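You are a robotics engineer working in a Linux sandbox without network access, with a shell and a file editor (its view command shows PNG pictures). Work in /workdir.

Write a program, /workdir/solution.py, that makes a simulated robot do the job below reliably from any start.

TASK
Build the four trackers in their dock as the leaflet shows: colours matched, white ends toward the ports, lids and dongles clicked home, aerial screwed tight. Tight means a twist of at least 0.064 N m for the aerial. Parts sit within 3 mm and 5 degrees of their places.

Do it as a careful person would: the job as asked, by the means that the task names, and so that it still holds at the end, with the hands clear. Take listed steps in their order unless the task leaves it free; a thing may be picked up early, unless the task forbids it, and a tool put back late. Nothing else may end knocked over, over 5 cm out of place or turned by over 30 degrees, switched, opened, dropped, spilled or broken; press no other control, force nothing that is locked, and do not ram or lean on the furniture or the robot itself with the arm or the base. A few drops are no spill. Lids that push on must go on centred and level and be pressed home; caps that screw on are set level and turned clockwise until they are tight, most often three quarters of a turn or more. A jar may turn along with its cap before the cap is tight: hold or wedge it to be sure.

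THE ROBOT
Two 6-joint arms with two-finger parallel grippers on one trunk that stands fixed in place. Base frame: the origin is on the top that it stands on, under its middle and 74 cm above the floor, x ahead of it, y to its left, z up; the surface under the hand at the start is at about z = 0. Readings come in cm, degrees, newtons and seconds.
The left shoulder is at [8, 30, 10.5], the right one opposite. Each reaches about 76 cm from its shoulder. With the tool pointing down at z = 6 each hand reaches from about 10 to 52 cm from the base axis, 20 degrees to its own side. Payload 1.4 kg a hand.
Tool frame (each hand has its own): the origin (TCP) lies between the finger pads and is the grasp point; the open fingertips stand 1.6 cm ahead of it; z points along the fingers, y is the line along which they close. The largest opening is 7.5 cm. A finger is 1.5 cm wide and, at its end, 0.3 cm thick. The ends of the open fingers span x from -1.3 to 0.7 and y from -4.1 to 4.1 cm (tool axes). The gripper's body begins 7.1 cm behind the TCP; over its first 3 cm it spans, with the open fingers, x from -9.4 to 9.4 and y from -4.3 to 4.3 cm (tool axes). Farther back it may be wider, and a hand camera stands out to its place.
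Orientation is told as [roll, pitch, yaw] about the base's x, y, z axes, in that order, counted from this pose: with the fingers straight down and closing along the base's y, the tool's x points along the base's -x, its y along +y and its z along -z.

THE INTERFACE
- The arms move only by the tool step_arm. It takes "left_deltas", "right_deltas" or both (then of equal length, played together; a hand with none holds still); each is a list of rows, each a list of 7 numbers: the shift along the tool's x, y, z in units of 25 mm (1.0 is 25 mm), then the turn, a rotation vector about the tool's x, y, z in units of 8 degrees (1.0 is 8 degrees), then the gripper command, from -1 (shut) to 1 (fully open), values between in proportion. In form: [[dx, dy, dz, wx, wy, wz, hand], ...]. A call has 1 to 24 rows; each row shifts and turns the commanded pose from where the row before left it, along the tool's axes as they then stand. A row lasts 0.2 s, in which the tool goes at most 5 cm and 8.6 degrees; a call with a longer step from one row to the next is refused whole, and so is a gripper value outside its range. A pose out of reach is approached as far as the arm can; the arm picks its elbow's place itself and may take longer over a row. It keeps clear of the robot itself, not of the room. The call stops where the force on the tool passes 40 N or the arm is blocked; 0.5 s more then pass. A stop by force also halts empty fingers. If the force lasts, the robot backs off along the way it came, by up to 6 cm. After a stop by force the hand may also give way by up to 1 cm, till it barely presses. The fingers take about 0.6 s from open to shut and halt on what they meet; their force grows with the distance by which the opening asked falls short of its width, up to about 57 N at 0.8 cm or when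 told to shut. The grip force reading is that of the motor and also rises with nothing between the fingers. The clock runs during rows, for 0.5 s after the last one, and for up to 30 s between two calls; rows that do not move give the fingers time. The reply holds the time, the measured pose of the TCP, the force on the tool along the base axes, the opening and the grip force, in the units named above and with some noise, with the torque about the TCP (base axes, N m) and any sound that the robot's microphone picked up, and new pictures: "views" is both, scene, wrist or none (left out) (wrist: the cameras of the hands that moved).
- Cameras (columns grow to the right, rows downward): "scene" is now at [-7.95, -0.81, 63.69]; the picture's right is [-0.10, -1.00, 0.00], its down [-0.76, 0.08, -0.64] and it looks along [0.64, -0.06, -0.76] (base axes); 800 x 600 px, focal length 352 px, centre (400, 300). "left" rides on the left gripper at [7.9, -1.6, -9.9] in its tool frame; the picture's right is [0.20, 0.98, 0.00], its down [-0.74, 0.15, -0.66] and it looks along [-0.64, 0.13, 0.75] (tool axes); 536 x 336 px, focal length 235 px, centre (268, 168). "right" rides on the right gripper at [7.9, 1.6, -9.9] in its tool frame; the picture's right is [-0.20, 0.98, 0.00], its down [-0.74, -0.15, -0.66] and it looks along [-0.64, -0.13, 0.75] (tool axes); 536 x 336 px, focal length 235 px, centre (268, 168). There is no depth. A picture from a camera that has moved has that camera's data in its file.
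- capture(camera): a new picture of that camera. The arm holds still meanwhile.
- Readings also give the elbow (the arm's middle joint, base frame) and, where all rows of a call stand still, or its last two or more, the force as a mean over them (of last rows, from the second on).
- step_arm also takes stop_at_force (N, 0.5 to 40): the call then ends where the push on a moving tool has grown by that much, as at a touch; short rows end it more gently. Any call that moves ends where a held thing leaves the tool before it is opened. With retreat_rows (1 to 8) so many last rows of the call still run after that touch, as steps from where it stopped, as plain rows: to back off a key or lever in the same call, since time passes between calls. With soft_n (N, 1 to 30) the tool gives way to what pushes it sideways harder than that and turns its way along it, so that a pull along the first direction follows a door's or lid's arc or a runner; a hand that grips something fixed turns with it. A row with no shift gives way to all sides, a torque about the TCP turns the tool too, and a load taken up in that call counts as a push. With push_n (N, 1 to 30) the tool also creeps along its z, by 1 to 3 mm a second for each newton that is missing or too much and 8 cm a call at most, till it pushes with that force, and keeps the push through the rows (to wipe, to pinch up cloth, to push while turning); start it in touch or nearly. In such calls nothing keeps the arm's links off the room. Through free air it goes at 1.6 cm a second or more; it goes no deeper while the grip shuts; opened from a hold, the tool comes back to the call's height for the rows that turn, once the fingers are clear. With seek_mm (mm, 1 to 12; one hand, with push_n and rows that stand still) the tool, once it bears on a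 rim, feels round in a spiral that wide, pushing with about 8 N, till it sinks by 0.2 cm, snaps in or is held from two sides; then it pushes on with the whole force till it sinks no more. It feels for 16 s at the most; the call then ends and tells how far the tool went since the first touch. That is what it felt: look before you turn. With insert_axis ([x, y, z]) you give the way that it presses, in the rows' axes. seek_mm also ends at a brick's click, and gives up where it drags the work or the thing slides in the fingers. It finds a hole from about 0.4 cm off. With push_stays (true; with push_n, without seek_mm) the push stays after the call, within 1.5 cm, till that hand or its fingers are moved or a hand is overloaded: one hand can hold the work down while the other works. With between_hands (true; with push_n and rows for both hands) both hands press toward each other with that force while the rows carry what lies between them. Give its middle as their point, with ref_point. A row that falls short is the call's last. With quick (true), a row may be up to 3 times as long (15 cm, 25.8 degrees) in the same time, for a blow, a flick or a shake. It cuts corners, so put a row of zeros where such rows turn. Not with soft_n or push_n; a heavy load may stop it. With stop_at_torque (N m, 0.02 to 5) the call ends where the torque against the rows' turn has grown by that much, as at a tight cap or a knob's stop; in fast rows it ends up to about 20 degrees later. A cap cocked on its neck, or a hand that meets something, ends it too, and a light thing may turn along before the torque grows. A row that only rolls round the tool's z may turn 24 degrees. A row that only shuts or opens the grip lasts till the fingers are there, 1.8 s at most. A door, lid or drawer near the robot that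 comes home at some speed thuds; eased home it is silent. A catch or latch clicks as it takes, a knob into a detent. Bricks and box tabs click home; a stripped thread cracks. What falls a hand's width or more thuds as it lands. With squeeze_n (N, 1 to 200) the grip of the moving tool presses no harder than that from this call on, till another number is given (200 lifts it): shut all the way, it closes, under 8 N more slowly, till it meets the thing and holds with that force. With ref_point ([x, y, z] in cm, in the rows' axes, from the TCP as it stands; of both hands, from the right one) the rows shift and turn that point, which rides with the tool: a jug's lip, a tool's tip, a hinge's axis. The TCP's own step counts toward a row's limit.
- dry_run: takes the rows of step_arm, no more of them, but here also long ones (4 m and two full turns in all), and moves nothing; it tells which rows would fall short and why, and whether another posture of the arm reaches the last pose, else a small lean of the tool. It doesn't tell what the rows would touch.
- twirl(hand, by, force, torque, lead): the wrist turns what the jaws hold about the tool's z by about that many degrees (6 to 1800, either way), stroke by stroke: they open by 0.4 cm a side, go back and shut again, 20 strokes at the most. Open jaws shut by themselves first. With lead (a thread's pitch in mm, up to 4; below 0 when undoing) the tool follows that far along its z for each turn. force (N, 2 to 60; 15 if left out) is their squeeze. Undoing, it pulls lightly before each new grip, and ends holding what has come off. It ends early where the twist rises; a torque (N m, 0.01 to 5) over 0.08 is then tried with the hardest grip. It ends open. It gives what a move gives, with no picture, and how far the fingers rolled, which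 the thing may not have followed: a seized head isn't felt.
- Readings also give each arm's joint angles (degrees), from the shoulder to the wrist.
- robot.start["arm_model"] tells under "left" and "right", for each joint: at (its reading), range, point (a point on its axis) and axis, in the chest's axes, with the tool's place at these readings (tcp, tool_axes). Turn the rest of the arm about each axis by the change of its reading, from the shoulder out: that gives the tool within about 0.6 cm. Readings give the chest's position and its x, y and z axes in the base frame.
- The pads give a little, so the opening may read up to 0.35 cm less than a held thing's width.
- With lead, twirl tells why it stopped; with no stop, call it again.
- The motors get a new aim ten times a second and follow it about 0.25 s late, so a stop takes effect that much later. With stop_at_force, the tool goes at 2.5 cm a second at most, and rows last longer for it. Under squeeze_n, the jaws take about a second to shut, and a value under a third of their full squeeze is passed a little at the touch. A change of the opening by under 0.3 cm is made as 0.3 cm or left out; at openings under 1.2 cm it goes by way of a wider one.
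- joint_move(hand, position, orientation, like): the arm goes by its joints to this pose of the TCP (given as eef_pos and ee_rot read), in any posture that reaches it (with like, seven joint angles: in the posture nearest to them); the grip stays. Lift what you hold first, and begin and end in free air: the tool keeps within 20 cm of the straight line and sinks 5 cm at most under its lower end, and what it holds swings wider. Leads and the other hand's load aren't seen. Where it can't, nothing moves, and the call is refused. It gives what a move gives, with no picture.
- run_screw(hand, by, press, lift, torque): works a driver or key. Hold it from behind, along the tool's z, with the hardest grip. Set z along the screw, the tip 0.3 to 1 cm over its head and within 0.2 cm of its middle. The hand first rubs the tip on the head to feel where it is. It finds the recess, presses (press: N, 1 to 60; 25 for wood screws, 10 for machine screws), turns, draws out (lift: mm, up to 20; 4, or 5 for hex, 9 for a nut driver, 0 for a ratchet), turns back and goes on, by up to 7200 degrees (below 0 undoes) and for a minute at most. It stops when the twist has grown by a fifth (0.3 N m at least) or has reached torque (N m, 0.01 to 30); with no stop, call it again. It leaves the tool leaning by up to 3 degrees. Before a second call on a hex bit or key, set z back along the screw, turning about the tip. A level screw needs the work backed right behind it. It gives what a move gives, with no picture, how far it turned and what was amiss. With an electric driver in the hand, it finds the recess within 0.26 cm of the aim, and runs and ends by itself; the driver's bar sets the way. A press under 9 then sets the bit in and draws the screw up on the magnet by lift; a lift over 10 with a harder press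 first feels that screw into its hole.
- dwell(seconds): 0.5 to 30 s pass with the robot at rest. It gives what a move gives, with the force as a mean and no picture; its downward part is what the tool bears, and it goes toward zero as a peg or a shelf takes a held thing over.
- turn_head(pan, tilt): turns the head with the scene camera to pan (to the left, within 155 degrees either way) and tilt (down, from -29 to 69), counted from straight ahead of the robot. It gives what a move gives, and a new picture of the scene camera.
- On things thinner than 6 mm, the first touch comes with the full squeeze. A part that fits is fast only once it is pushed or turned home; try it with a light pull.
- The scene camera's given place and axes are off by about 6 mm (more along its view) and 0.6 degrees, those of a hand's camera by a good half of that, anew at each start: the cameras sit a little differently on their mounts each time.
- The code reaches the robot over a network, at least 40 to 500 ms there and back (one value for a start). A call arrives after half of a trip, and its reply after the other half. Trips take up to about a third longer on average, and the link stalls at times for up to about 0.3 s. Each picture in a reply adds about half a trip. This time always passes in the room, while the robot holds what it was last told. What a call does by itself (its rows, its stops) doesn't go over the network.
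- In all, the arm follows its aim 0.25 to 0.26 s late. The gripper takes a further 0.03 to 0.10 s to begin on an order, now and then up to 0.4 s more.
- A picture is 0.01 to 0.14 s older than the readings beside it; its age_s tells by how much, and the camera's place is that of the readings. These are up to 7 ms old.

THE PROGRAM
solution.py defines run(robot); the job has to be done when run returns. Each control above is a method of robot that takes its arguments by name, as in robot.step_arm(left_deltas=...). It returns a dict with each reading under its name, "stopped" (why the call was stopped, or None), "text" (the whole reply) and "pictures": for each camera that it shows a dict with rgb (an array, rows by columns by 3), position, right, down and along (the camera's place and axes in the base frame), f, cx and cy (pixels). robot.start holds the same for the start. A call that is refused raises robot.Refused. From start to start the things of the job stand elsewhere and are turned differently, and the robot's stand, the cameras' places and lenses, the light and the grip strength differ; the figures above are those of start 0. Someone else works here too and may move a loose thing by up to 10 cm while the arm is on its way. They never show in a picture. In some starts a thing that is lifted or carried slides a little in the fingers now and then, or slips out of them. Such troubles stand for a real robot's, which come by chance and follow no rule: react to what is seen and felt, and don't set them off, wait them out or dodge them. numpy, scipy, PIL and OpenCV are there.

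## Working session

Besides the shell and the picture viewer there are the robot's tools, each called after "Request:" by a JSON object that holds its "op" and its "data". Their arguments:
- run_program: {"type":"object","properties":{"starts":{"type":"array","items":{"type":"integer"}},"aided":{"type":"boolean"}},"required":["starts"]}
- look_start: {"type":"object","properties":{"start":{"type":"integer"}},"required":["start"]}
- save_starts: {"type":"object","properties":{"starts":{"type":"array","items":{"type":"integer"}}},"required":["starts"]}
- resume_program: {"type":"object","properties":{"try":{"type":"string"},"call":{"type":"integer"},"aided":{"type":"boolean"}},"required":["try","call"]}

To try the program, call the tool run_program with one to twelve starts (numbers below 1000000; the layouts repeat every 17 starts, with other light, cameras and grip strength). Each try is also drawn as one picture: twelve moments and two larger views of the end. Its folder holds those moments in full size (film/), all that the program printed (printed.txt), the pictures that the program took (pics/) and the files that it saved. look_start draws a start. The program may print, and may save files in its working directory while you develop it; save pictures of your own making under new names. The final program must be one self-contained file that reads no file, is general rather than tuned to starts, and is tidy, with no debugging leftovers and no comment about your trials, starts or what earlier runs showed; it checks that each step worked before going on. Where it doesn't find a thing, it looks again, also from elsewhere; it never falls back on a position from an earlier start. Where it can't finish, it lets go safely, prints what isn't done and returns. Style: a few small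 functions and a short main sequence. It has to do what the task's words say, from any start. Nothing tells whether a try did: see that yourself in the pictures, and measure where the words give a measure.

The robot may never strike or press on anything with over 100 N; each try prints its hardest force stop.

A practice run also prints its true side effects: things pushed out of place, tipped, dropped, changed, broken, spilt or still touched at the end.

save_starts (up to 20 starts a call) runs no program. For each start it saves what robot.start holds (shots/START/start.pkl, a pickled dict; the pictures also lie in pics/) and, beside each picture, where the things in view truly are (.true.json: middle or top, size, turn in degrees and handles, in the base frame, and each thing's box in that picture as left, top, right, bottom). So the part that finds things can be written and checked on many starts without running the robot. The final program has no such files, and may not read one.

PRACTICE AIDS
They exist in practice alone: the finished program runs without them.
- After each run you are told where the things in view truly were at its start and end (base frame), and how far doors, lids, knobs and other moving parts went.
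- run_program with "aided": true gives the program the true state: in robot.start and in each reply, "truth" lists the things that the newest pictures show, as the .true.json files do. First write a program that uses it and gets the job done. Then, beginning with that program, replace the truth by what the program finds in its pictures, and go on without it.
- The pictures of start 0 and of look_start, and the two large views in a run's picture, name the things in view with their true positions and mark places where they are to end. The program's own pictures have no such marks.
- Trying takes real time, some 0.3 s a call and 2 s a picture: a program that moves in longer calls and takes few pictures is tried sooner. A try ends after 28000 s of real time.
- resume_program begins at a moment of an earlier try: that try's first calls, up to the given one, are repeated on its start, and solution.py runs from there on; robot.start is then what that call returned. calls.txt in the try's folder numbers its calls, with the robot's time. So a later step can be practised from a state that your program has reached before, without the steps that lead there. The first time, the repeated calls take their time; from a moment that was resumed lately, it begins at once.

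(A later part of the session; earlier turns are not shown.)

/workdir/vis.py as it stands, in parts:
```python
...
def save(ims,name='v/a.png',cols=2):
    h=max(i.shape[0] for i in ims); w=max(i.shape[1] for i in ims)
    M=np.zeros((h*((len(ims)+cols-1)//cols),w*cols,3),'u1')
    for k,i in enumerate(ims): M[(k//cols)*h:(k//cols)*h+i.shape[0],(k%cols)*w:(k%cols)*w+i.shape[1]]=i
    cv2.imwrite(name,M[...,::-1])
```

```bash
cd /workdir; cat runs/030_start1/o.txt | cut -c1-230
```

```text
   7    18  dock resid mm [0.2, -0.0, 0.4] deg [0.0, -0.1, -0.0] step 0.95
   7    18  dock resid mm [0.1, -0.0, 0.2] deg [-0.0, -0.0, -0.0] step 0.34
   7    18  dock resid mm [-0.1, 0.1, -0.3] deg [-0.0, 0.0, 0.0] step 0.28
   7    18 survey 19 dock mm [0.2, 3.2, 0.0] deg [0.0, 0.0, -0.4] bat:0.74 bat:0.70 lid:0.95 bshe:0.95 aer:0.94 gdon:0.92 yshe:0.67 gshe:0.62 bat:0.62 lid:0.84 lid:0.83 rdon:0.75 bat:0.49 rshe:0.71 ydon:0.68 rac:0.65 lid:0.59 bat:
   7    18 calibrate left
   8    34  dock resid mm [0.1, -0.1, -0.0] deg [0.1, 0.0, 0.0] step 2.00
   9    40  dock resid mm [-0.3, 0.3, 0.0] deg [0.0, -0.0, -0.0] step 1.51
  11    51  dock resid mm [-0.5, 0.6, -0.4] deg [0.1, -0.0, 0.1] step 1.37
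  12    55  dock resid mm [-1.2, 0.2, 0.2] deg [0.1, 0.2, -0.0] step 1.44
  13    58  dock resid mm [0.2, 0.6, 0.1] deg [-0.0, 0.0, -0.1] step 0.70
  14    61  dock resid mm [0.3, 0.5, -0.2] deg [0.0, -0.0, 0.0] step 0.59
  14    61 calibrated [ 0.34 -0.13 -0.21  0.01 -0.01 -0.    0.15  0.36  0.26  0.96  2.78  0.21 -0.01 -0.01 -0.02  0.   -0.    0.  ]
  14    61 calibrate right
  16    70  dock resid mm [-0.0, 0.1, 0.0] deg [-0.0, -0.0, 0.0] step 1.63
  17    75  dock resid mm [-0.2, -0.1, -0.1] deg [-0.0, 0.0, -0.2] step 1.62
  19    82  dock resid mm [0.0, -0.7, -0.2] deg [-0.2, -0.0, 0.2] step 1.90
  20    84  dock resid mm [0.1, -0.8, 0.5] deg [-0.1, -0.0, -0.0] step 1.54
  21    90  dock resid mm [0.7, 1.1, -0.2] deg [0.0, -0.1, -0.2] step 0.83
  22    95  dock resid mm [0.0, 1.0, 0.4] deg [0.1, -0.0, 0.2] step 0.79
  22    95 calibrated [ 0.14  0.35 -0.14 -0.01 -0.02 -0.   -0.1   0.55  0.44  0.12  0.79 -1.56 -0.02  0.04 -0.05 -0.    0.   -0.  ]
  29   115  dock resid mm [0.1, -0.2, 0.2] deg [0.0, -0.1, -0.0] step 0.05
  29   115  dock resid mm [0.0, -0.1, 0.1] deg [-0.0, -0.1, -0.0] step 0.05
  29   115  dock resid mm [-0.2, 0.1, -0.2] deg [-0.0, 0.0, -0.0] step 0.06
  29   115 survey 20 dock mm [0.0, -0.5, 0.0] deg [0.0, 0.0, 0.2] bat:0.73 bat:0.72 lid:0.94 gdon:0.94 yshe:0.68 bshe:0.66 lid:0.88 lid:0.88 gshe:0.62 bat:0.60 rdon:0.80 bat:0.49 aer:0.70 rac:0.68 rshe:0.66 bat:0.65 ydon:0.62 lid:
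  29   115 === install ('aerial', None) 0.0 real 60s
  29   115  plan 0.7s right ('aerial', None) [ 35.8 -43.5   4.8] q0.70 yaw 405 tilt 0 0 cost 0.0  [0.  4.4]
  31   132    straddle q0.86 mm [-0.5, 0.8, 0.2] deg [0.1, 0.1, 0.0] im1
  33   135   straddle moved mm [-0.5, 0.8, 0.2] deg [0.1, 0.1, 0.0] true-est [1.5, 1.3, 0.3] yaw 15/0 tilt 0 landed mm [0.7, 0.2, 0.7] deg [0.2, -0.1, 0.0]
  35   138  took w 1.47 of 1.52 41.9
  36   142  dock resid mm [-0.1, -0.2, -0.5] deg [0.1, 0.1, 0.1] step 0.25
  36   142  sight 0.91 mm [-0.0, 0.0, -0.1] deg [-0.2, 0.2, 0.0]  im2
  37   144  dock resid mm [-0.6, 0.0, -0.5] deg [0.1, 0.0, -0.2] step 0.23
  37   144  sight 0.82 mm [0.0, 0.0, 0.0] deg [0.0, 0.0, -0.0]  im3
  38   147  dock resid mm [-0.5, 0.1, -0.5] deg [0.0, 0.0, -0.1] step 0.14
  38   147  sight 0.85 mm [-0.0, -0.0, 0.0] deg [-0.1, -0.0, -0.0]  im4
  39   152  feel_in True mm [0.9, 0.5, 2.9] deg [-0.0, -0.2, -0.1]
  42   156   dock resid mm [-0.5, 0.4, -0.0] deg [0.0, -0.0, -0.0] step 0.10
  42   156   inspect q0.93 mm [0.9, 0.8, 1.0] deg [-0.1, 0.2, -0.0] im5
  42   156  INSPECT ('aerial', None) ok TRUE off [-0.6, -0.4, 4.5] yaw 15 tilt 0
  42   156 tighten
  43   161  dock resid mm [0.3, -0.7, -0.2] deg [-0.1, 0.1, 0.3] step 0.45
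  44   163   straddle q0.75 mm [-2.0, 2.4, 0.2] deg [-0.0, -0.1, 0.0] im6
  45   165  straddle moved mm [-2.0, 2.4, 0.2] deg [-0.0, -0.1, 0.0] no truth landed mm [-0.4, -0.2, 0.4] deg [-0.0, -0.0, 0.0]
  46   217  > twirl None ['fingers rolled: 720.0', 'strokes: 6'] {}
  47   261  > twirl the twist at the wrist rose to the torque asked for ['fingers rolled: 366.0', 'strokes: 6', 'stopped: the twist at the wrist rose to the torque asked for'] {}
  50   265 === install ('shell', 'blue') 10.5 real 122s
  50   265  plan 0.2s left ('shell', 'blue') [35.6  5.6  0.9] q0.66 yaw 0 tilt 0 0 cost 0.0  [10.5 -2.2]
  53   275    straddle q0.86 mm [-0.3, 1.7, -0.1] deg [0.0, -0.2, 0.2] im7
  55   278   straddle moved mm [-0.3, 1.7, -0.1] deg [0.0, -0.2, 0.2] true-est [-0.6, -2.1, 2.0] yaw -55/-55 tilt 0 landed mm [1.5, -1.3, 0.5] deg [0.2, -0.2, -0.2]
  57   281  took w 5.93 of 5.98 44.9
  58   286  dock resid mm [-0.1, 0.4, 0.0] deg [-0.1, -0.1, -0.0] step 0.23
  58   286  sight 0.81 mm [-0.5, 0.1, 0.5] deg [0.1, -0.2, -0.2] true-est in dock [0.1, 0.1, 1.3] im8
  59   288  dock resid mm [-0.8, -0.4, -0.5] deg [-0.1, -0.1, 0.1] step 0.28
  59   288  sight 0.73 mm [-0.0, 0.0, 0.0] deg [0.1, 0.0, -0.0] true-est in dock [-0.1, -0.0, 0.8] im9
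  60   291  dock resid mm [-0.6, -0.2, -0.4] deg [-0.1, -0.1, 0.1] step 0.13
  60   291  sight 0.71 mm [0.0, -0.0, -0.0] deg [0.1, 0.0, -0.0] true-est in dock [-0.4, 0.2, 1.1] im10
  61   296   > step_arm None ["left hand out of reach, approached as far as the arm can: row 21 (row 21: the arm would meet the robot's body; short by 0.3 cm and 1.0 degrees)"] {'left': [-1.2, -0.8, 4.2]}
  61   296  !! feel_in the left arm stopped: out of reach
  61   296 !! install the left arm stopped: out of reach
  61   296 PRINT Trying again: the left arm stopped: out of reach.
  61   296 recover
  63   299  set down [27.    3.    0.93]
  75   331  dock resid mm [0.3, 0.1, 0.3] deg [0.0, -0.1, 0.0] step 0.04
  75   331  dock resid mm [0.1, 0.1, 0.1] deg [-0.0, -0.1, 0.0] step 0.03
  75   331  dock resid mm [-0.1, 0.1, -0.3] deg [-0.0, 0.0, 0.0] step 0.05
  75   331 survey 17 dock mm [-0.0, -1.4, 0.0] deg [0.0, 0.0, 0.2] bat:0.76 gdon:0.96 bat:0.70 yshe:0.63 lid:0.87 gshe:0.61 bat:0.60 lid:0.85 lid:0.83 rdon:0.79 bat:0.52 bshe:0.50 rshe:0.64 rac:0.59 lid:0.58 ydon:0.56 bdon:0.46
  75   331 === install ('shell', 'blue') 10.5 real 166s
  75   331  plan 0.2s left ('shell', 'blue') [26.8  3.   0.9] q0.50 yaw 180 tilt 0 0 cost 0.3  [10.5 -2.2]
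  77   351    straddle q0.62 mm [1.2, -0.2, 0.2] deg [-0.0, 0.1, 0.3] im11
  79   354   straddle moved mm [1.2, -0.2, 0.2] deg [-0.0, 0.1, 0.3] true-est [-0.3, -2.2, 2.0] yaw 60/60 tilt 0 landed mm [0.5, 0.3, -0.5] deg [-0.1, -0.5, -0.0]
  81   357  took w 5.91 of 5.98 44.0
  82   361  dock resid mm [0.6, 0.7, 0.1] deg [0.1, 0.0, 0.0] step 0.47
  82   361  sight 1.0 mm [0.6, -0.1, -0.1] deg [-0.0, 0.2, 0.1] true-est in dock [-0.1, 0.2, 1.1] im12
  83   363  dock resid mm [-0.7, -0.4, -0.3] deg [0.2, -0.0, 0.1] step 0.30
  83   363  sight 0.98 mm [-0.1, -0.0, -0.1] deg [-0.0, 0.1, 0.1] true-est in dock [0.2, 0.3, 1.3] im13
  84   366  dock resid mm [-0.4, -0.3, -0.0] deg [0.2, -0.0, 0.1] step 0.16
  84   366  sight 0.9 mm [-0.2, -0.0, -0.2] deg [-0.1, 0.1, 0.1] true-est in dock [0.2, -0.1, 1.9] im14
  85   372  feel_in True mm [-0.3, 0.2, -1.3] deg [0.2, -0.9, -0.1]
  88   375   dock resid mm [0.8, 0.1, 0.4] deg [0.1, -0.0, -0.1] step 0.12
  88   375   inspect q0.87 mm [-0.8, 0.5, -1.1] deg [0.4, 0.2, -0.1] im15
  88   375  INSPECT ('shell', 'blue') ok TRUE off [-0.7, 0.8, 0.8] yaw 0 tilt 0
  88   375 === install ('shell', 'green') 3.5 real 184s
  88   375  plan 0.2s right ('shell', 'green') [12.1  6.9  0.8] q0.63 yaw 0 tilt 0 0 cost 0.0  [ 3.5 -2.2]
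  91   388    straddle q0.81 mm [0.1, 0.2, 0.1] deg [0.1, -0.2, -0.0] im16
  97   394   straddle moved mm [0.1, 0.2, 0.1] deg [0.1, -0.2, -0.0] true-est [0.1, -2.7, 1.6] yaw 64/64 tilt 0 landed mm [1.4, -0.6, 0.5] deg [-0.2, 0.4, -0.2]
  99   397  took w 5.91 of 5.98 45.0
 100   401  dock resid mm [-0.3, -0.1, -0.2] deg [-0.1, -0.1, -0.1] step 0.19
 100   401  sight 0.91 mm [-0.1, 0.0, 1.1] deg [0.0, -0.4, -0.2] true-est in dock [-0.6, -0.8, 0.4] im17
 101   404  dock resid mm [-0.1, -0.1, -0.4] deg [-0.1, -0.1, -0.1] step 0.13
 101   404  sight 0.6 mm [0.1, -0.0, -0.2] deg [0.0, 0.1, -0.0] true-est in dock [-0.8, -0.5, 1.1] im18
 102   406  dock resid mm [0.2, -0.1, -0.4] deg [-0.1, -0.1, -0.1] step 0.08
 102   406  sight 0.63 mm [0.1, -0.1, -0.2] deg [-0.0, -0.0, 0.1] true-est in dock [-1.0, -0.4, 1.7] im19
 103   412  feel_in True mm [1.3, -0.5, -0.7] deg [0.0, -0.6, 0.3]
 106   415   dock resid mm [0.7, -0.0, 0.2] deg [-0.1, -0.1, 0.1] step 0.08
 106   415   inspect q0.59 mm [-0.4, 0.0, -0.6] deg [0.5, -0.2, -0.0] im20
 106   415  INSPECT ('shell', 'green') ok TRUE off [-0.6, -0.4, 0.8] yaw 0 tilt 0
 106   415 === install ('shell', 'yellow') -3.5 real 204s
 106   415  plan 0.2s left ('shell', 'yellow') [19.9 27.3  0.5] q0.63 yaw 180 tilt 0 0 cost 0.7  [-3.5 -2.2]
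 110   429    straddle q0.82 mm [0.6, 0.2, 0.8] deg [-0.0, 0.2, -0.2] im21
 111   431   straddle moved mm [0.6, 0.2, 0.8] deg [-0.0, 0.2, -0.2] true-est [0.6, -4.0, 1.7] yaw -114/-114 tilt 0 landed mm [0.6, 0.2, -0.9] deg [-0.2, 0.3, 0.2]
 113   434  took w 5.91 of 5.98 44.1
 114   438  dock resid mm [0.1, -0.4, -0.1] deg [0.0, 0.1, -0.0] step 0.27
 114   438  sight 0.99 mm [-0.6, -0.1, 0.1] deg [0.3, 0.2, 0.3] true-est in dock [-0.3, -0.3, 1.2] im22
 115   440  dock resid mm [-0.6, -0.3, -0.2] deg [0.1, 0.1, 0.1] step 0.12
 115   440  sight 1.0 mm [0.0, -0.0, -0.0] deg [0.1, -0.0, 0.0] true-est in dock [-0.5, -0.8, 0.9] im23
 116   443  dock resid mm [-0.6, -0.6, 0.1] deg [0.1, 0.1, 0.1] step 0.11
 116   443  sight 0.97 mm [-0.0, 0.0, -0.0] deg [-0.0, 0.0, 0.0] true-est in dock [0.5, -0.8, 0.9] im24
 117   449  feel_in True mm [-0.1, -0.7, -1.5] deg [-0.2, -0.2, -0.2]
 120   453   dock resid mm [-0.6, -0.7, 0.1] deg [0.0, -0.0, 0.1] step 0.11
 120   453   inspect q0.90 mm [0.1, -0.4, -0.9] deg [0.4, 0.1, -0.1] im25
 120   453  INSPECT ('shell', 'yellow') ok TRUE off [-0.5, -1.5, 0.8] yaw 0 tilt 0
 120   453 === install ('shell', 'red') -10.5 real 223s
 120   453  plan 0.2s left ('shell', 'red') [54.3 41.7  0.9] q0.64 yaw 180 tilt -16 -16 cost 2.5  [-10.5  -2.2]
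 122   461    straddle q0.88 mm [0.1, 0.2, 0.8] deg [-0.1, 0.0, 0.2] im26
 126   466   straddle moved mm [0.1, 0.2, 0.8] deg [-0.1, 0.0, 0.2] true-est [-0.6, -5.5, -1.2] yaw -157/-156 tilt 0 landed mm [0.7, 0.6, -0.3] deg [0.2, 0.5, 0.0]
 128   468  took w 5.91 of 5.98 44.5
 130   475  dock resid mm [-0.9, 0.4, -0.1] deg [-0.0, 0.1, 0.0] step 0.32
 130   475  sight 0.83 mm [-0.2, -0.1, 1.6] deg [-0.1, -0.2, 0.1] true-est in dock [-0.2, -0.5, 1.1] im27
 131   478  dock resid mm [-0.5, -0.1, 0.1] deg [0.0, 0.1, 0.0] step 0.14
 131   478  sight 0.85 mm [-0.0, 0.0, 0.1] deg [-0.1, 0.2, 0.1] true-est in dock [0.2, -0.7, 1.1] im28
 132   481  dock resid mm [-0.7, -0.2, 0.0] deg [0.1, 0.1, 0.0] step 0.14
 132   481  sight 0.83 mm [-0.0, -0.0, -0.1] deg [-0.2, -0.0, 0.0] true-est in dock [0.2, -0.5, 1.8] im29
 133   486  feel_in False mm [-8.6, 7.6, 4.3] deg [2.0, 1.6, -0.1]
 135   489  dock resid mm [-0.4, 0.1, -0.0] deg [-0.0, 0.1, 0.0] step 0.06
 135   489  sight 0.88 mm [0.1, 0.0, 0.1] deg [0.0, -0.1, 0.0] true-est in dock [-0.2, -1.1, 1.1] im30
 136   492  dock resid mm [-0.7, -0.3, 0.1] deg [0.1, 0.1, 0.1] step 0.08
 136   492  sight 0.77 mm [0.0, -0.0, -0.0] deg [-0.0, -0.0, 0.1] true-est in dock [0.2, -0.4, 1.1] im31
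 137   494  dock resid mm [-0.6, -0.1, 0.0] deg [0.0, 0.1, 0.1] step 0.05
 137   494  sight 0.89 mm [-0.1, 0.0, 0.0] deg [-0.0, 0.1, -0.0] true-est in dock [-0.1, -0.8, 1.7] im32
 138   500  feel_in True mm [0.5, 0.3, -1.6] deg [0.2, -0.4, -0.1]
 141   504   dock resid mm [0.8, 0.6, -0.3] deg [-0.1, 0.0, -0.1] step 0.07
 141   504   inspect q0.90 mm [-0.7, -0.6, -0.9] deg [0.3, 0.3, -0.1] im33
 141   504  INSPECT ('shell', 'red') ok TRUE off [-0.5, -1.7, 0.8] yaw 0 tilt 0
 141   504 === install ('battery', None) 10.5 real 253s
 141   504  plan 1.3s left ('battery', None) [21.1 19.2  0.6] q0.70 yaw 0 tilt 0 0 cost 0.0  [10.5 -2.4]
 142   508  plan 1.1s left ('battery', None) [20.7 18.8  0.6] q0.62 yaw 90 tilt 0 0 cost 0.0  [10.5 -2.4]
 144   513    straddle q0.42 mm [3.1, -4.4, -0.2] deg [0.0, 0.0, -89.6] im34
 144   513   !! straddle it is not under the hand
 144   513  !! take it is not under the hand
 144   513 !! install it is not under the hand
 144   513 PRINT Trying again: it is not under the hand.
 144   513 recover
 154   534  dock resid mm [0.5, 0.1, 0.5] deg [0.0, -0.1, -0.0] step 0.05
 154   534  dock resid mm [0.2, 0.2, 0.3] deg [-0.0, -0.1, 0.0] step 0.04
 154   534  dock resid mm [0.2, 0.1, -0.1] deg [-0.0, 0.0, 0.0] step 0.03
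 154   534 survey 13 dock mm [-0.2, -2.0, 0.0] deg [0.0, 0.0, 0.3] bat:0.76 gdon:0.97 lid:0.96 bat:0.68 bat:0.67 lid:0.88 lid:0.88 rdon:0.78 bat:0.48 ydon:0.69 rac:0.63 lid:0.61 bdon:0.48
 154   534 === install ('battery', None) 10.5 real 280s
 154   534  plan 0.9s left ('battery', None) [34.  36.1  0.7] q0.67 yaw 0 tilt 0 0 cost 0.3  [10.5 -2.4]
 156   552    straddle q0.52 mm [0.3, -8.9, -0.9] deg [-0.1, 0.4, -179.9] im35
 156   552   !! straddle it is not under the hand
 156   552  !! take it is not under the hand
 156   552 !! install it is not under the hand
 156   552 PRINT Trying again: it is not under the hand.
 156   552 recover
 166   574  dock resid mm [0.3, -0.1, 0.5] deg [0.0, -0.1, 0.0] step 0.02
 166   574  dock resid mm [0.3, 0.2, 0.4] deg [0.0, -0.1, -0.0] step 0.03
 166   574  dock resid mm [0.1, 0.0, -0.1] deg [-0.0, 0.0, 0.0] step 0.01
 166   574 survey 13 dock mm [-0.1, -1.9, 0.0] deg [0.0, 0.0, 0.3] bat:0.77 gdon:0.97 bat:0.70 lid:0.86 bat:0.61 lid:0.86 lid:0.85 rdon:0.79 bat:0.52 rac:0.65 ydon:0.62 lid:0.60 bdon:0.46
 166   574 === install ('battery', None) 10.5 real 306s
 166   574  plan 0.9s left ('battery', None) [21.1 19.3  0.4] q0.70 yaw 90 tilt 0 0 cost 1.7  [10.5 -2.4]
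 167   590  plan 0.9s left ('battery', None) [20.7 18.8  0.5] q0.84 yaw 180 tilt 8 8 cost 2.3  [10.5 -2.4]
 169   595    straddle q0.69 mm [-0.3, 0.7, 0.2] deg [0.0, 0.0, -0.1] im36
 170   597   straddle moved mm [-0.3, 0.7, 0.2] deg [0.0, 0.0, -0.1] true-est [2.8, -2.9, 2.5] yaw -157/-157 tilt 0 landed mm [0.2, 1.2, -0.1] deg [-0.0, 0.0, 0.2]
 172   600  took w 3.91 of 3.96 44.9
 173   602  dock resid mm [1.4, -0.3, -0.2] deg [-0.0, -0.2, -0.0] step 0.53
 173   602  sight 0.98 mm [1.1, 0.1, 0.2] deg [-0.2, -0.2, 0.1] true-est in dock [0.5, 0.1, 1.7] im37
 174   605  dock resid mm [0.1, -0.3, -0.1] deg [0.0, -0.2, 0.0] step 0.08
 174   605  sight 0.98 mm [-0.0, 0.0, -0.2] deg [-0.1, -0.1, -0.1] true-est in dock [-0.1, -0.1, 2.1] im38
 175   608  dock resid mm [0.1, -0.3, -0.1] deg [0.0, -0.1, 0.0] step 0.05
 175   608  sight 0.98 mm [0.0, -0.0, -0.0] deg [-0.0, -0.0, -0.0] true-est in dock [0.1, -0.7, 2.2] im39
 176   613  feel_in True mm [-0.4, 1.8, -0.7] deg [0.5, -0.5, -0.2]
 179   617   dock resid mm [1.3, 0.1, 0.4] deg [-0.1, -0.1, -0.2] step 0.17
 179   617   inspect q0.86 mm [0.3, 0.4, -0.4] deg [0.6, -0.3, 0.1] im40
 179   617  INSPECT ('battery', None) ok TRUE off [-0.2, -0.2, 0.1] yaw 0 tilt 0
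 179   617 === install ('battery', None) 3.5 real 327s
 179   617  plan 0.7s left ('battery', None) [25.9 11.8  0.6] q0.85 yaw 180 tilt 0 0 cost 0.0  [ 3.5 -2.4]
 181   622    straddle q0.67 mm [0.3, 0.4, -0.1] deg [-0.0, -0.0, 0.1] im41
 183   626   straddle moved mm [0.3, 0.4, -0.1] deg [-0.0, -0.0, 0.1] true-est [-0.1, -2.1, 2.2] yaw 133/133 tilt 0 landed mm [0.7, -0.0, -0.5] deg [-0.1, -0.3, 0.2]
 185   628  took w 3.91 of 3.96 44.9
 186   630  dock resid mm [0.6, 0.4, -0.2] deg [-0.1, 0.1, -0.0] step 0.04
 186   630  sight 1.0 mm [0.1, 0.0, -0.4] deg [-0.1, -0.3, 0.1] true-est in dock [-0.1, -0.2, 1.5] im42
 187   633  dock resid mm [-0.9, -0.3, -0.1] deg [0.0, 0.1, 0.1] step 0.06
 187   633  sight 0.93 mm [-0.0, 0.0, -0.1] deg [0.1, 1.9, 0.2] true-est in dock [-0.6, -0.4, 1.9] im43
 188   636  dock resid mm [-0.4, 0.0, -0.1] deg [0.0, 0.0, 0.1] step 0.01
 188   636  sight 1.0 mm [-0.0, -0.0, -0.0] deg [-0.1, 1.0, -0.1] true-est in dock [0.2, -0.5, 1.7] im44
 189   641  feel_in True mm [0.5, -1.2, -0.2] deg [-0.0, 0.1, -0.0]
 192   645   dock resid mm [0.6, 0.4, 0.3] deg [-0.0, 0.1, -0.1] step 0.03
 192   645   inspect q0.74 mm [0.5, -0.6, -0.3] deg [0.3, -0.0, -0.0] im45
 192   645  INSPECT ('battery', None) ok TRUE off [0.9, -1.1, 0.1] yaw 0 tilt 0
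 192   645 === install ('battery', None) -3.5 real 342s
 192   645  plan 0.5s left ('battery', None) [33.9 35.6  0.6] q0.61 yaw 180 tilt -8 -8 cost 0.5  [-3.5 -2.4]
 193   650  plan 0.6s left ('battery', None) [34.  36.4  0.6] q0.81 yaw 90 tilt -8 -8 cost 0.5  [-3.5 -2.4]
 195   654    straddle q0.65 mm [0.8, -0.3, -0.5] deg [-0.0, 0.0, -0.0] im46
 197   658   straddle moved mm [0.8, -0.3, -0.5] deg [-0.0, 0.0, -0.0] true-est [1.2, -4.0, 3.2] yaw -62/-62 tilt 0 landed mm [-0.3, 0.1, 0.2] deg [0.1, -0.2, 0.2]
 199   660  took w 2.90 of 2.96 44.2
 200   665  dock resid mm [0.1, 0.8, -0.2] deg [0.0, 0.0, -0.1] step 0.29
 200   665  sight 0.79 mm [0.0, -0.5, 0.8] deg [2.1, -0.1, 0.1] true-est in dock [-0.2, -1.0, 1.8] im47
 201   668  dock resid mm [-1.0, -0.3, 0.2] deg [0.0, 0.0, 0.1] step 0.22
 201   668  sight 0.82 mm [-0.0, 0.0, 0.0] deg [-0.2, 0.0, 0.0] true-est in dock [-0.5, -1.0, 1.8] im48
 202   670  dock resid mm [-0.4, -0.3, -0.1] deg [0.0, -0.0, 0.1] step 0.10
 202   670  sight 0.46 mm [0.0, 0.2, -0.1] deg [-0.8, -0.1, 0.1] true-est in dock [0.2, -1.2, 1.6] im49
 203   676  feel_in False mm [1.1, -1.8, 6.1] deg [-0.0, -0.1, -0.1]
 205   678  dock resid mm [-0.0, 0.2, 0.2] deg [0.0, 0.0, -0.0] step 0.03
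 205   678  sight 0.82 mm [-0.0, -0.2, 0.1] deg [-0.1, 0.0, -0.0] true-est in dock [-0.4, -0.7, 1.2] im50
 206   681  dock resid mm [-0.7, -0.3, 0.0] deg [0.0, -0.0, 0.0] step 0.07
 206   681  sight 0.74 mm [0.2, -0.6, 0.7] deg [-0.9, 0.1, 0.3] true-est in dock [-0.9, -0.5, 1.2] im51
 207   684  dock resid mm [-0.5, -0.3, 0.1] deg [0.1, 0.0, 0.1] step 0.05
 207   684  sight 0.47 mm [-0.0, 0.1, -0.0] deg [-0.0, 0.0, -0.0] true-est in dock [-0.3, -0.8, 0.6] im52
 208   689  feel_in True mm [1.2, 0.6, 0.1] deg [0.1, -0.3, -0.3]
 211   693   dock resid mm [-0.2, -0.2, 0.3] deg [0.0, -0.0, 0.0] step 0.02
 211   693   inspect q0.75 mm [0.4, 0.0, 0.0] deg [-0.2, -0.0, -0.1] im53
 211   693  INSPECT ('battery', None) ok TRUE off [-0.5, 0.5, 0.1] yaw 0 tilt 0
 211   693 === install ('battery', None) -10.5 real 370s
 211   693  plan 0.2s left ('battery', None) [33.8 27.4  0.8] q0.61 yaw 90 tilt -16 -16 cost 2.5  [-10.5  -2.4]
 214   703    straddle q0.53 mm [-3.9, -5.3, -0.0] deg [-0.0, -0.0, 89.0] im54
 214   703   !! straddle it is not under the hand
 214   703  !! take it is not under the hand
 214   703 !! install it is not under the hand
 214   703 PRINT Trying again: it is not under the hand.
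 214   703 recover
 224   725  dock resid mm [0.3, -0.0, 0.5] deg [0.0, -0.1, -0.0] step 0.01
 224   725  dock resid mm [0.1, 0.2, 0.3] deg [0.0, -0.1, -0.0] step 0.02
 224   725  dock resid mm [0.0, 0.0, -0.1] deg [-0.0, -0.0, 0.0] step 0.01
 224   725 survey 10 dock mm [0.0, -1.9, 0.0] deg [0.0, 0.0, 0.3] bat:0.75 gdon:0.98 lid:0.93 lid:0.87 lid:0.84 rdon:0.75 rac:0.65 ydon:0.64 lid:0.60 bdon:0.48
 224   725 === install ('battery', None) -10.5 real 392s
 224   725  !! plan no arm can bring it to its place
 224   725 !! install no arm can bring it to its place
 224   725 PRINT Trying again: no arm can bring it to its place.
 224   725 recover
 229   747  dock resid mm [0.2, -0.1, 0.5] deg [0.1, -0.1, -0.0] step 0.01
 229   747  dock resid mm [0.3, 0.1, 0.5] deg [0.0, -0.1, 0.0] step 0.02
 229   747  dock resid mm [-0.0, 0.1, -0.2] deg [-0.0, -0.0, 0.0] step 0.01
 229   747 survey 11 dock mm [0.1, -1.9, 0.0] deg [0.0, 0.0, 0.3] bat:0.74 gdon:0.98 lid:0.88 lid:0.88 lid:0.85 rdon:0.79 rac:0.64 lid:0.61 ydon:0.60 aer:0.50 bdon:0.47
 229   747 === install ('battery', None) -10.5 real 410s
 229   747  !! plan no arm can bring it to its place
 229   747 !! install no arm can bring it to its place
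 229   747 PRINT Trying again: no arm can bring it to its place.
 229   747 recover
 234   770  dock resid mm [0.2, -0.1, 0.5] deg [0.0, -0.1, -0.0] step 0.01
 234   770  dock resid mm [0.2, 0.1, 0.5] deg [0.0, -0.1, -0.0] step 0.02
 234   770  dock resid mm [0.1, 0.0, -0.0] deg [-0.0, -0.0, 0.0] step 0.00
 234   770 survey 11 dock mm [0.1, -1.9, 0.0] deg [0.0, 0.0, 0.3] bat:0.74 gdon:0.97 lid:0.93 lid:0.87 lid:0.83 rdon:0.75 rac:0.64 lid:0.61 ydon:0.60 aer:0.50 bdon:0.49
 234   770 === install ('battery', None) -10.5 real 428s
 234   770  !! plan no arm can bring it to its place
 234   770 !! install no arm can bring it to its place
 234   770 PRINT Trying again: no arm can bring it to its place.
 234   770 recover
 239   793  dock resid mm [0.1, -0.0, 0.5] deg [0.0, -0.1, -0.0] step 0.01
 239   793  dock resid mm [0.2, 0.1, 0.4] deg [0.0, -0.1, -0.0] step 0.01
 239   793  dock resid mm [0.0, 0.0, -0.0] deg [-0.0, -0.0, 0.0] step 0.00
 239   793 survey 11 dock mm [0.1, -1.9, 0.0] deg [0.0, 0.0, 0.3] bat:0.75 gdon:0.96 lid:0.94 lid:0.87 lid:0.86 rdon:0.78 rac:0.64 ydon:0.61 lid:0.60 aer:0.50 bdon:0.46
 239   793 === install ('battery', None) -10.5 real 448s
 239   793  !! plan no arm can bring it to its place
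 239   793 !! install no arm can bring it to its place
 239   793 PRINT Trying again: no arm can bring it to its place.
 239   793 recover
 244   817  dock resid mm [0.2, -0.1, 0.4] deg [0.0, -0.1, 0.0] step 0.00
 244   817  dock resid mm [0.2, 0.1, 0.3] deg [0.0, -0.1, -0.0] step 0.01
 244   817  dock resid mm [-0.1, 0.0, -0.1] deg [-0.0, 0.0, 0.0] step 0.01
 244   817 survey 11 dock mm [0.1, -1.9, 0.0] deg [0.0, 0.0, 0.3] bat:0.74 gdon:0.98 lid:0.88 lid:0.86 lid:0.85 rdon:0.78 rac:0.65 ydon:0.64 lid:0.60 aer:0.50 bdon:0.48
 244   817 === install ('battery', None) -10.5 real 463s
 244   817  !! plan no arm can bring it to its place
 244   817 !! install no arm can bring it to its place
 244   817 PRINT Stopped, because no arm can bring it to its place. Not done: red battery, blue lid, green lid, yellow lid, red lid, blue dongle, green dongle, yellow dongle, red dongle
 244   817 recover
 244   817 END real 464s
```

```bash
cd /workdir; cat > m.py <<'E'
import sys,cv2,numpy as np
"""m.py run cols scale ids... -> v/a.png"""
run,cols,sc=sys.argv[1],int(sys.argv[2]),float(sys.argv[3]); import glob
d=glob.glob(f'/workdir/runs/{run}*')[0]
ims=[cv2.resize(cv2.imread(f'{d}/ov/{int(i):03d}.jpg'),None,fx=sc,fy=sc,interpolation=cv2.INTER_AREA) for i in sys.argv[4:]]
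from vis import save
save([i[...,::-1] for i in ims],'/workdir/v/a.png',cols)
E
python3 m.py 030 2 .75 34 35 54 41 49 46
```

```text
(no output)
```

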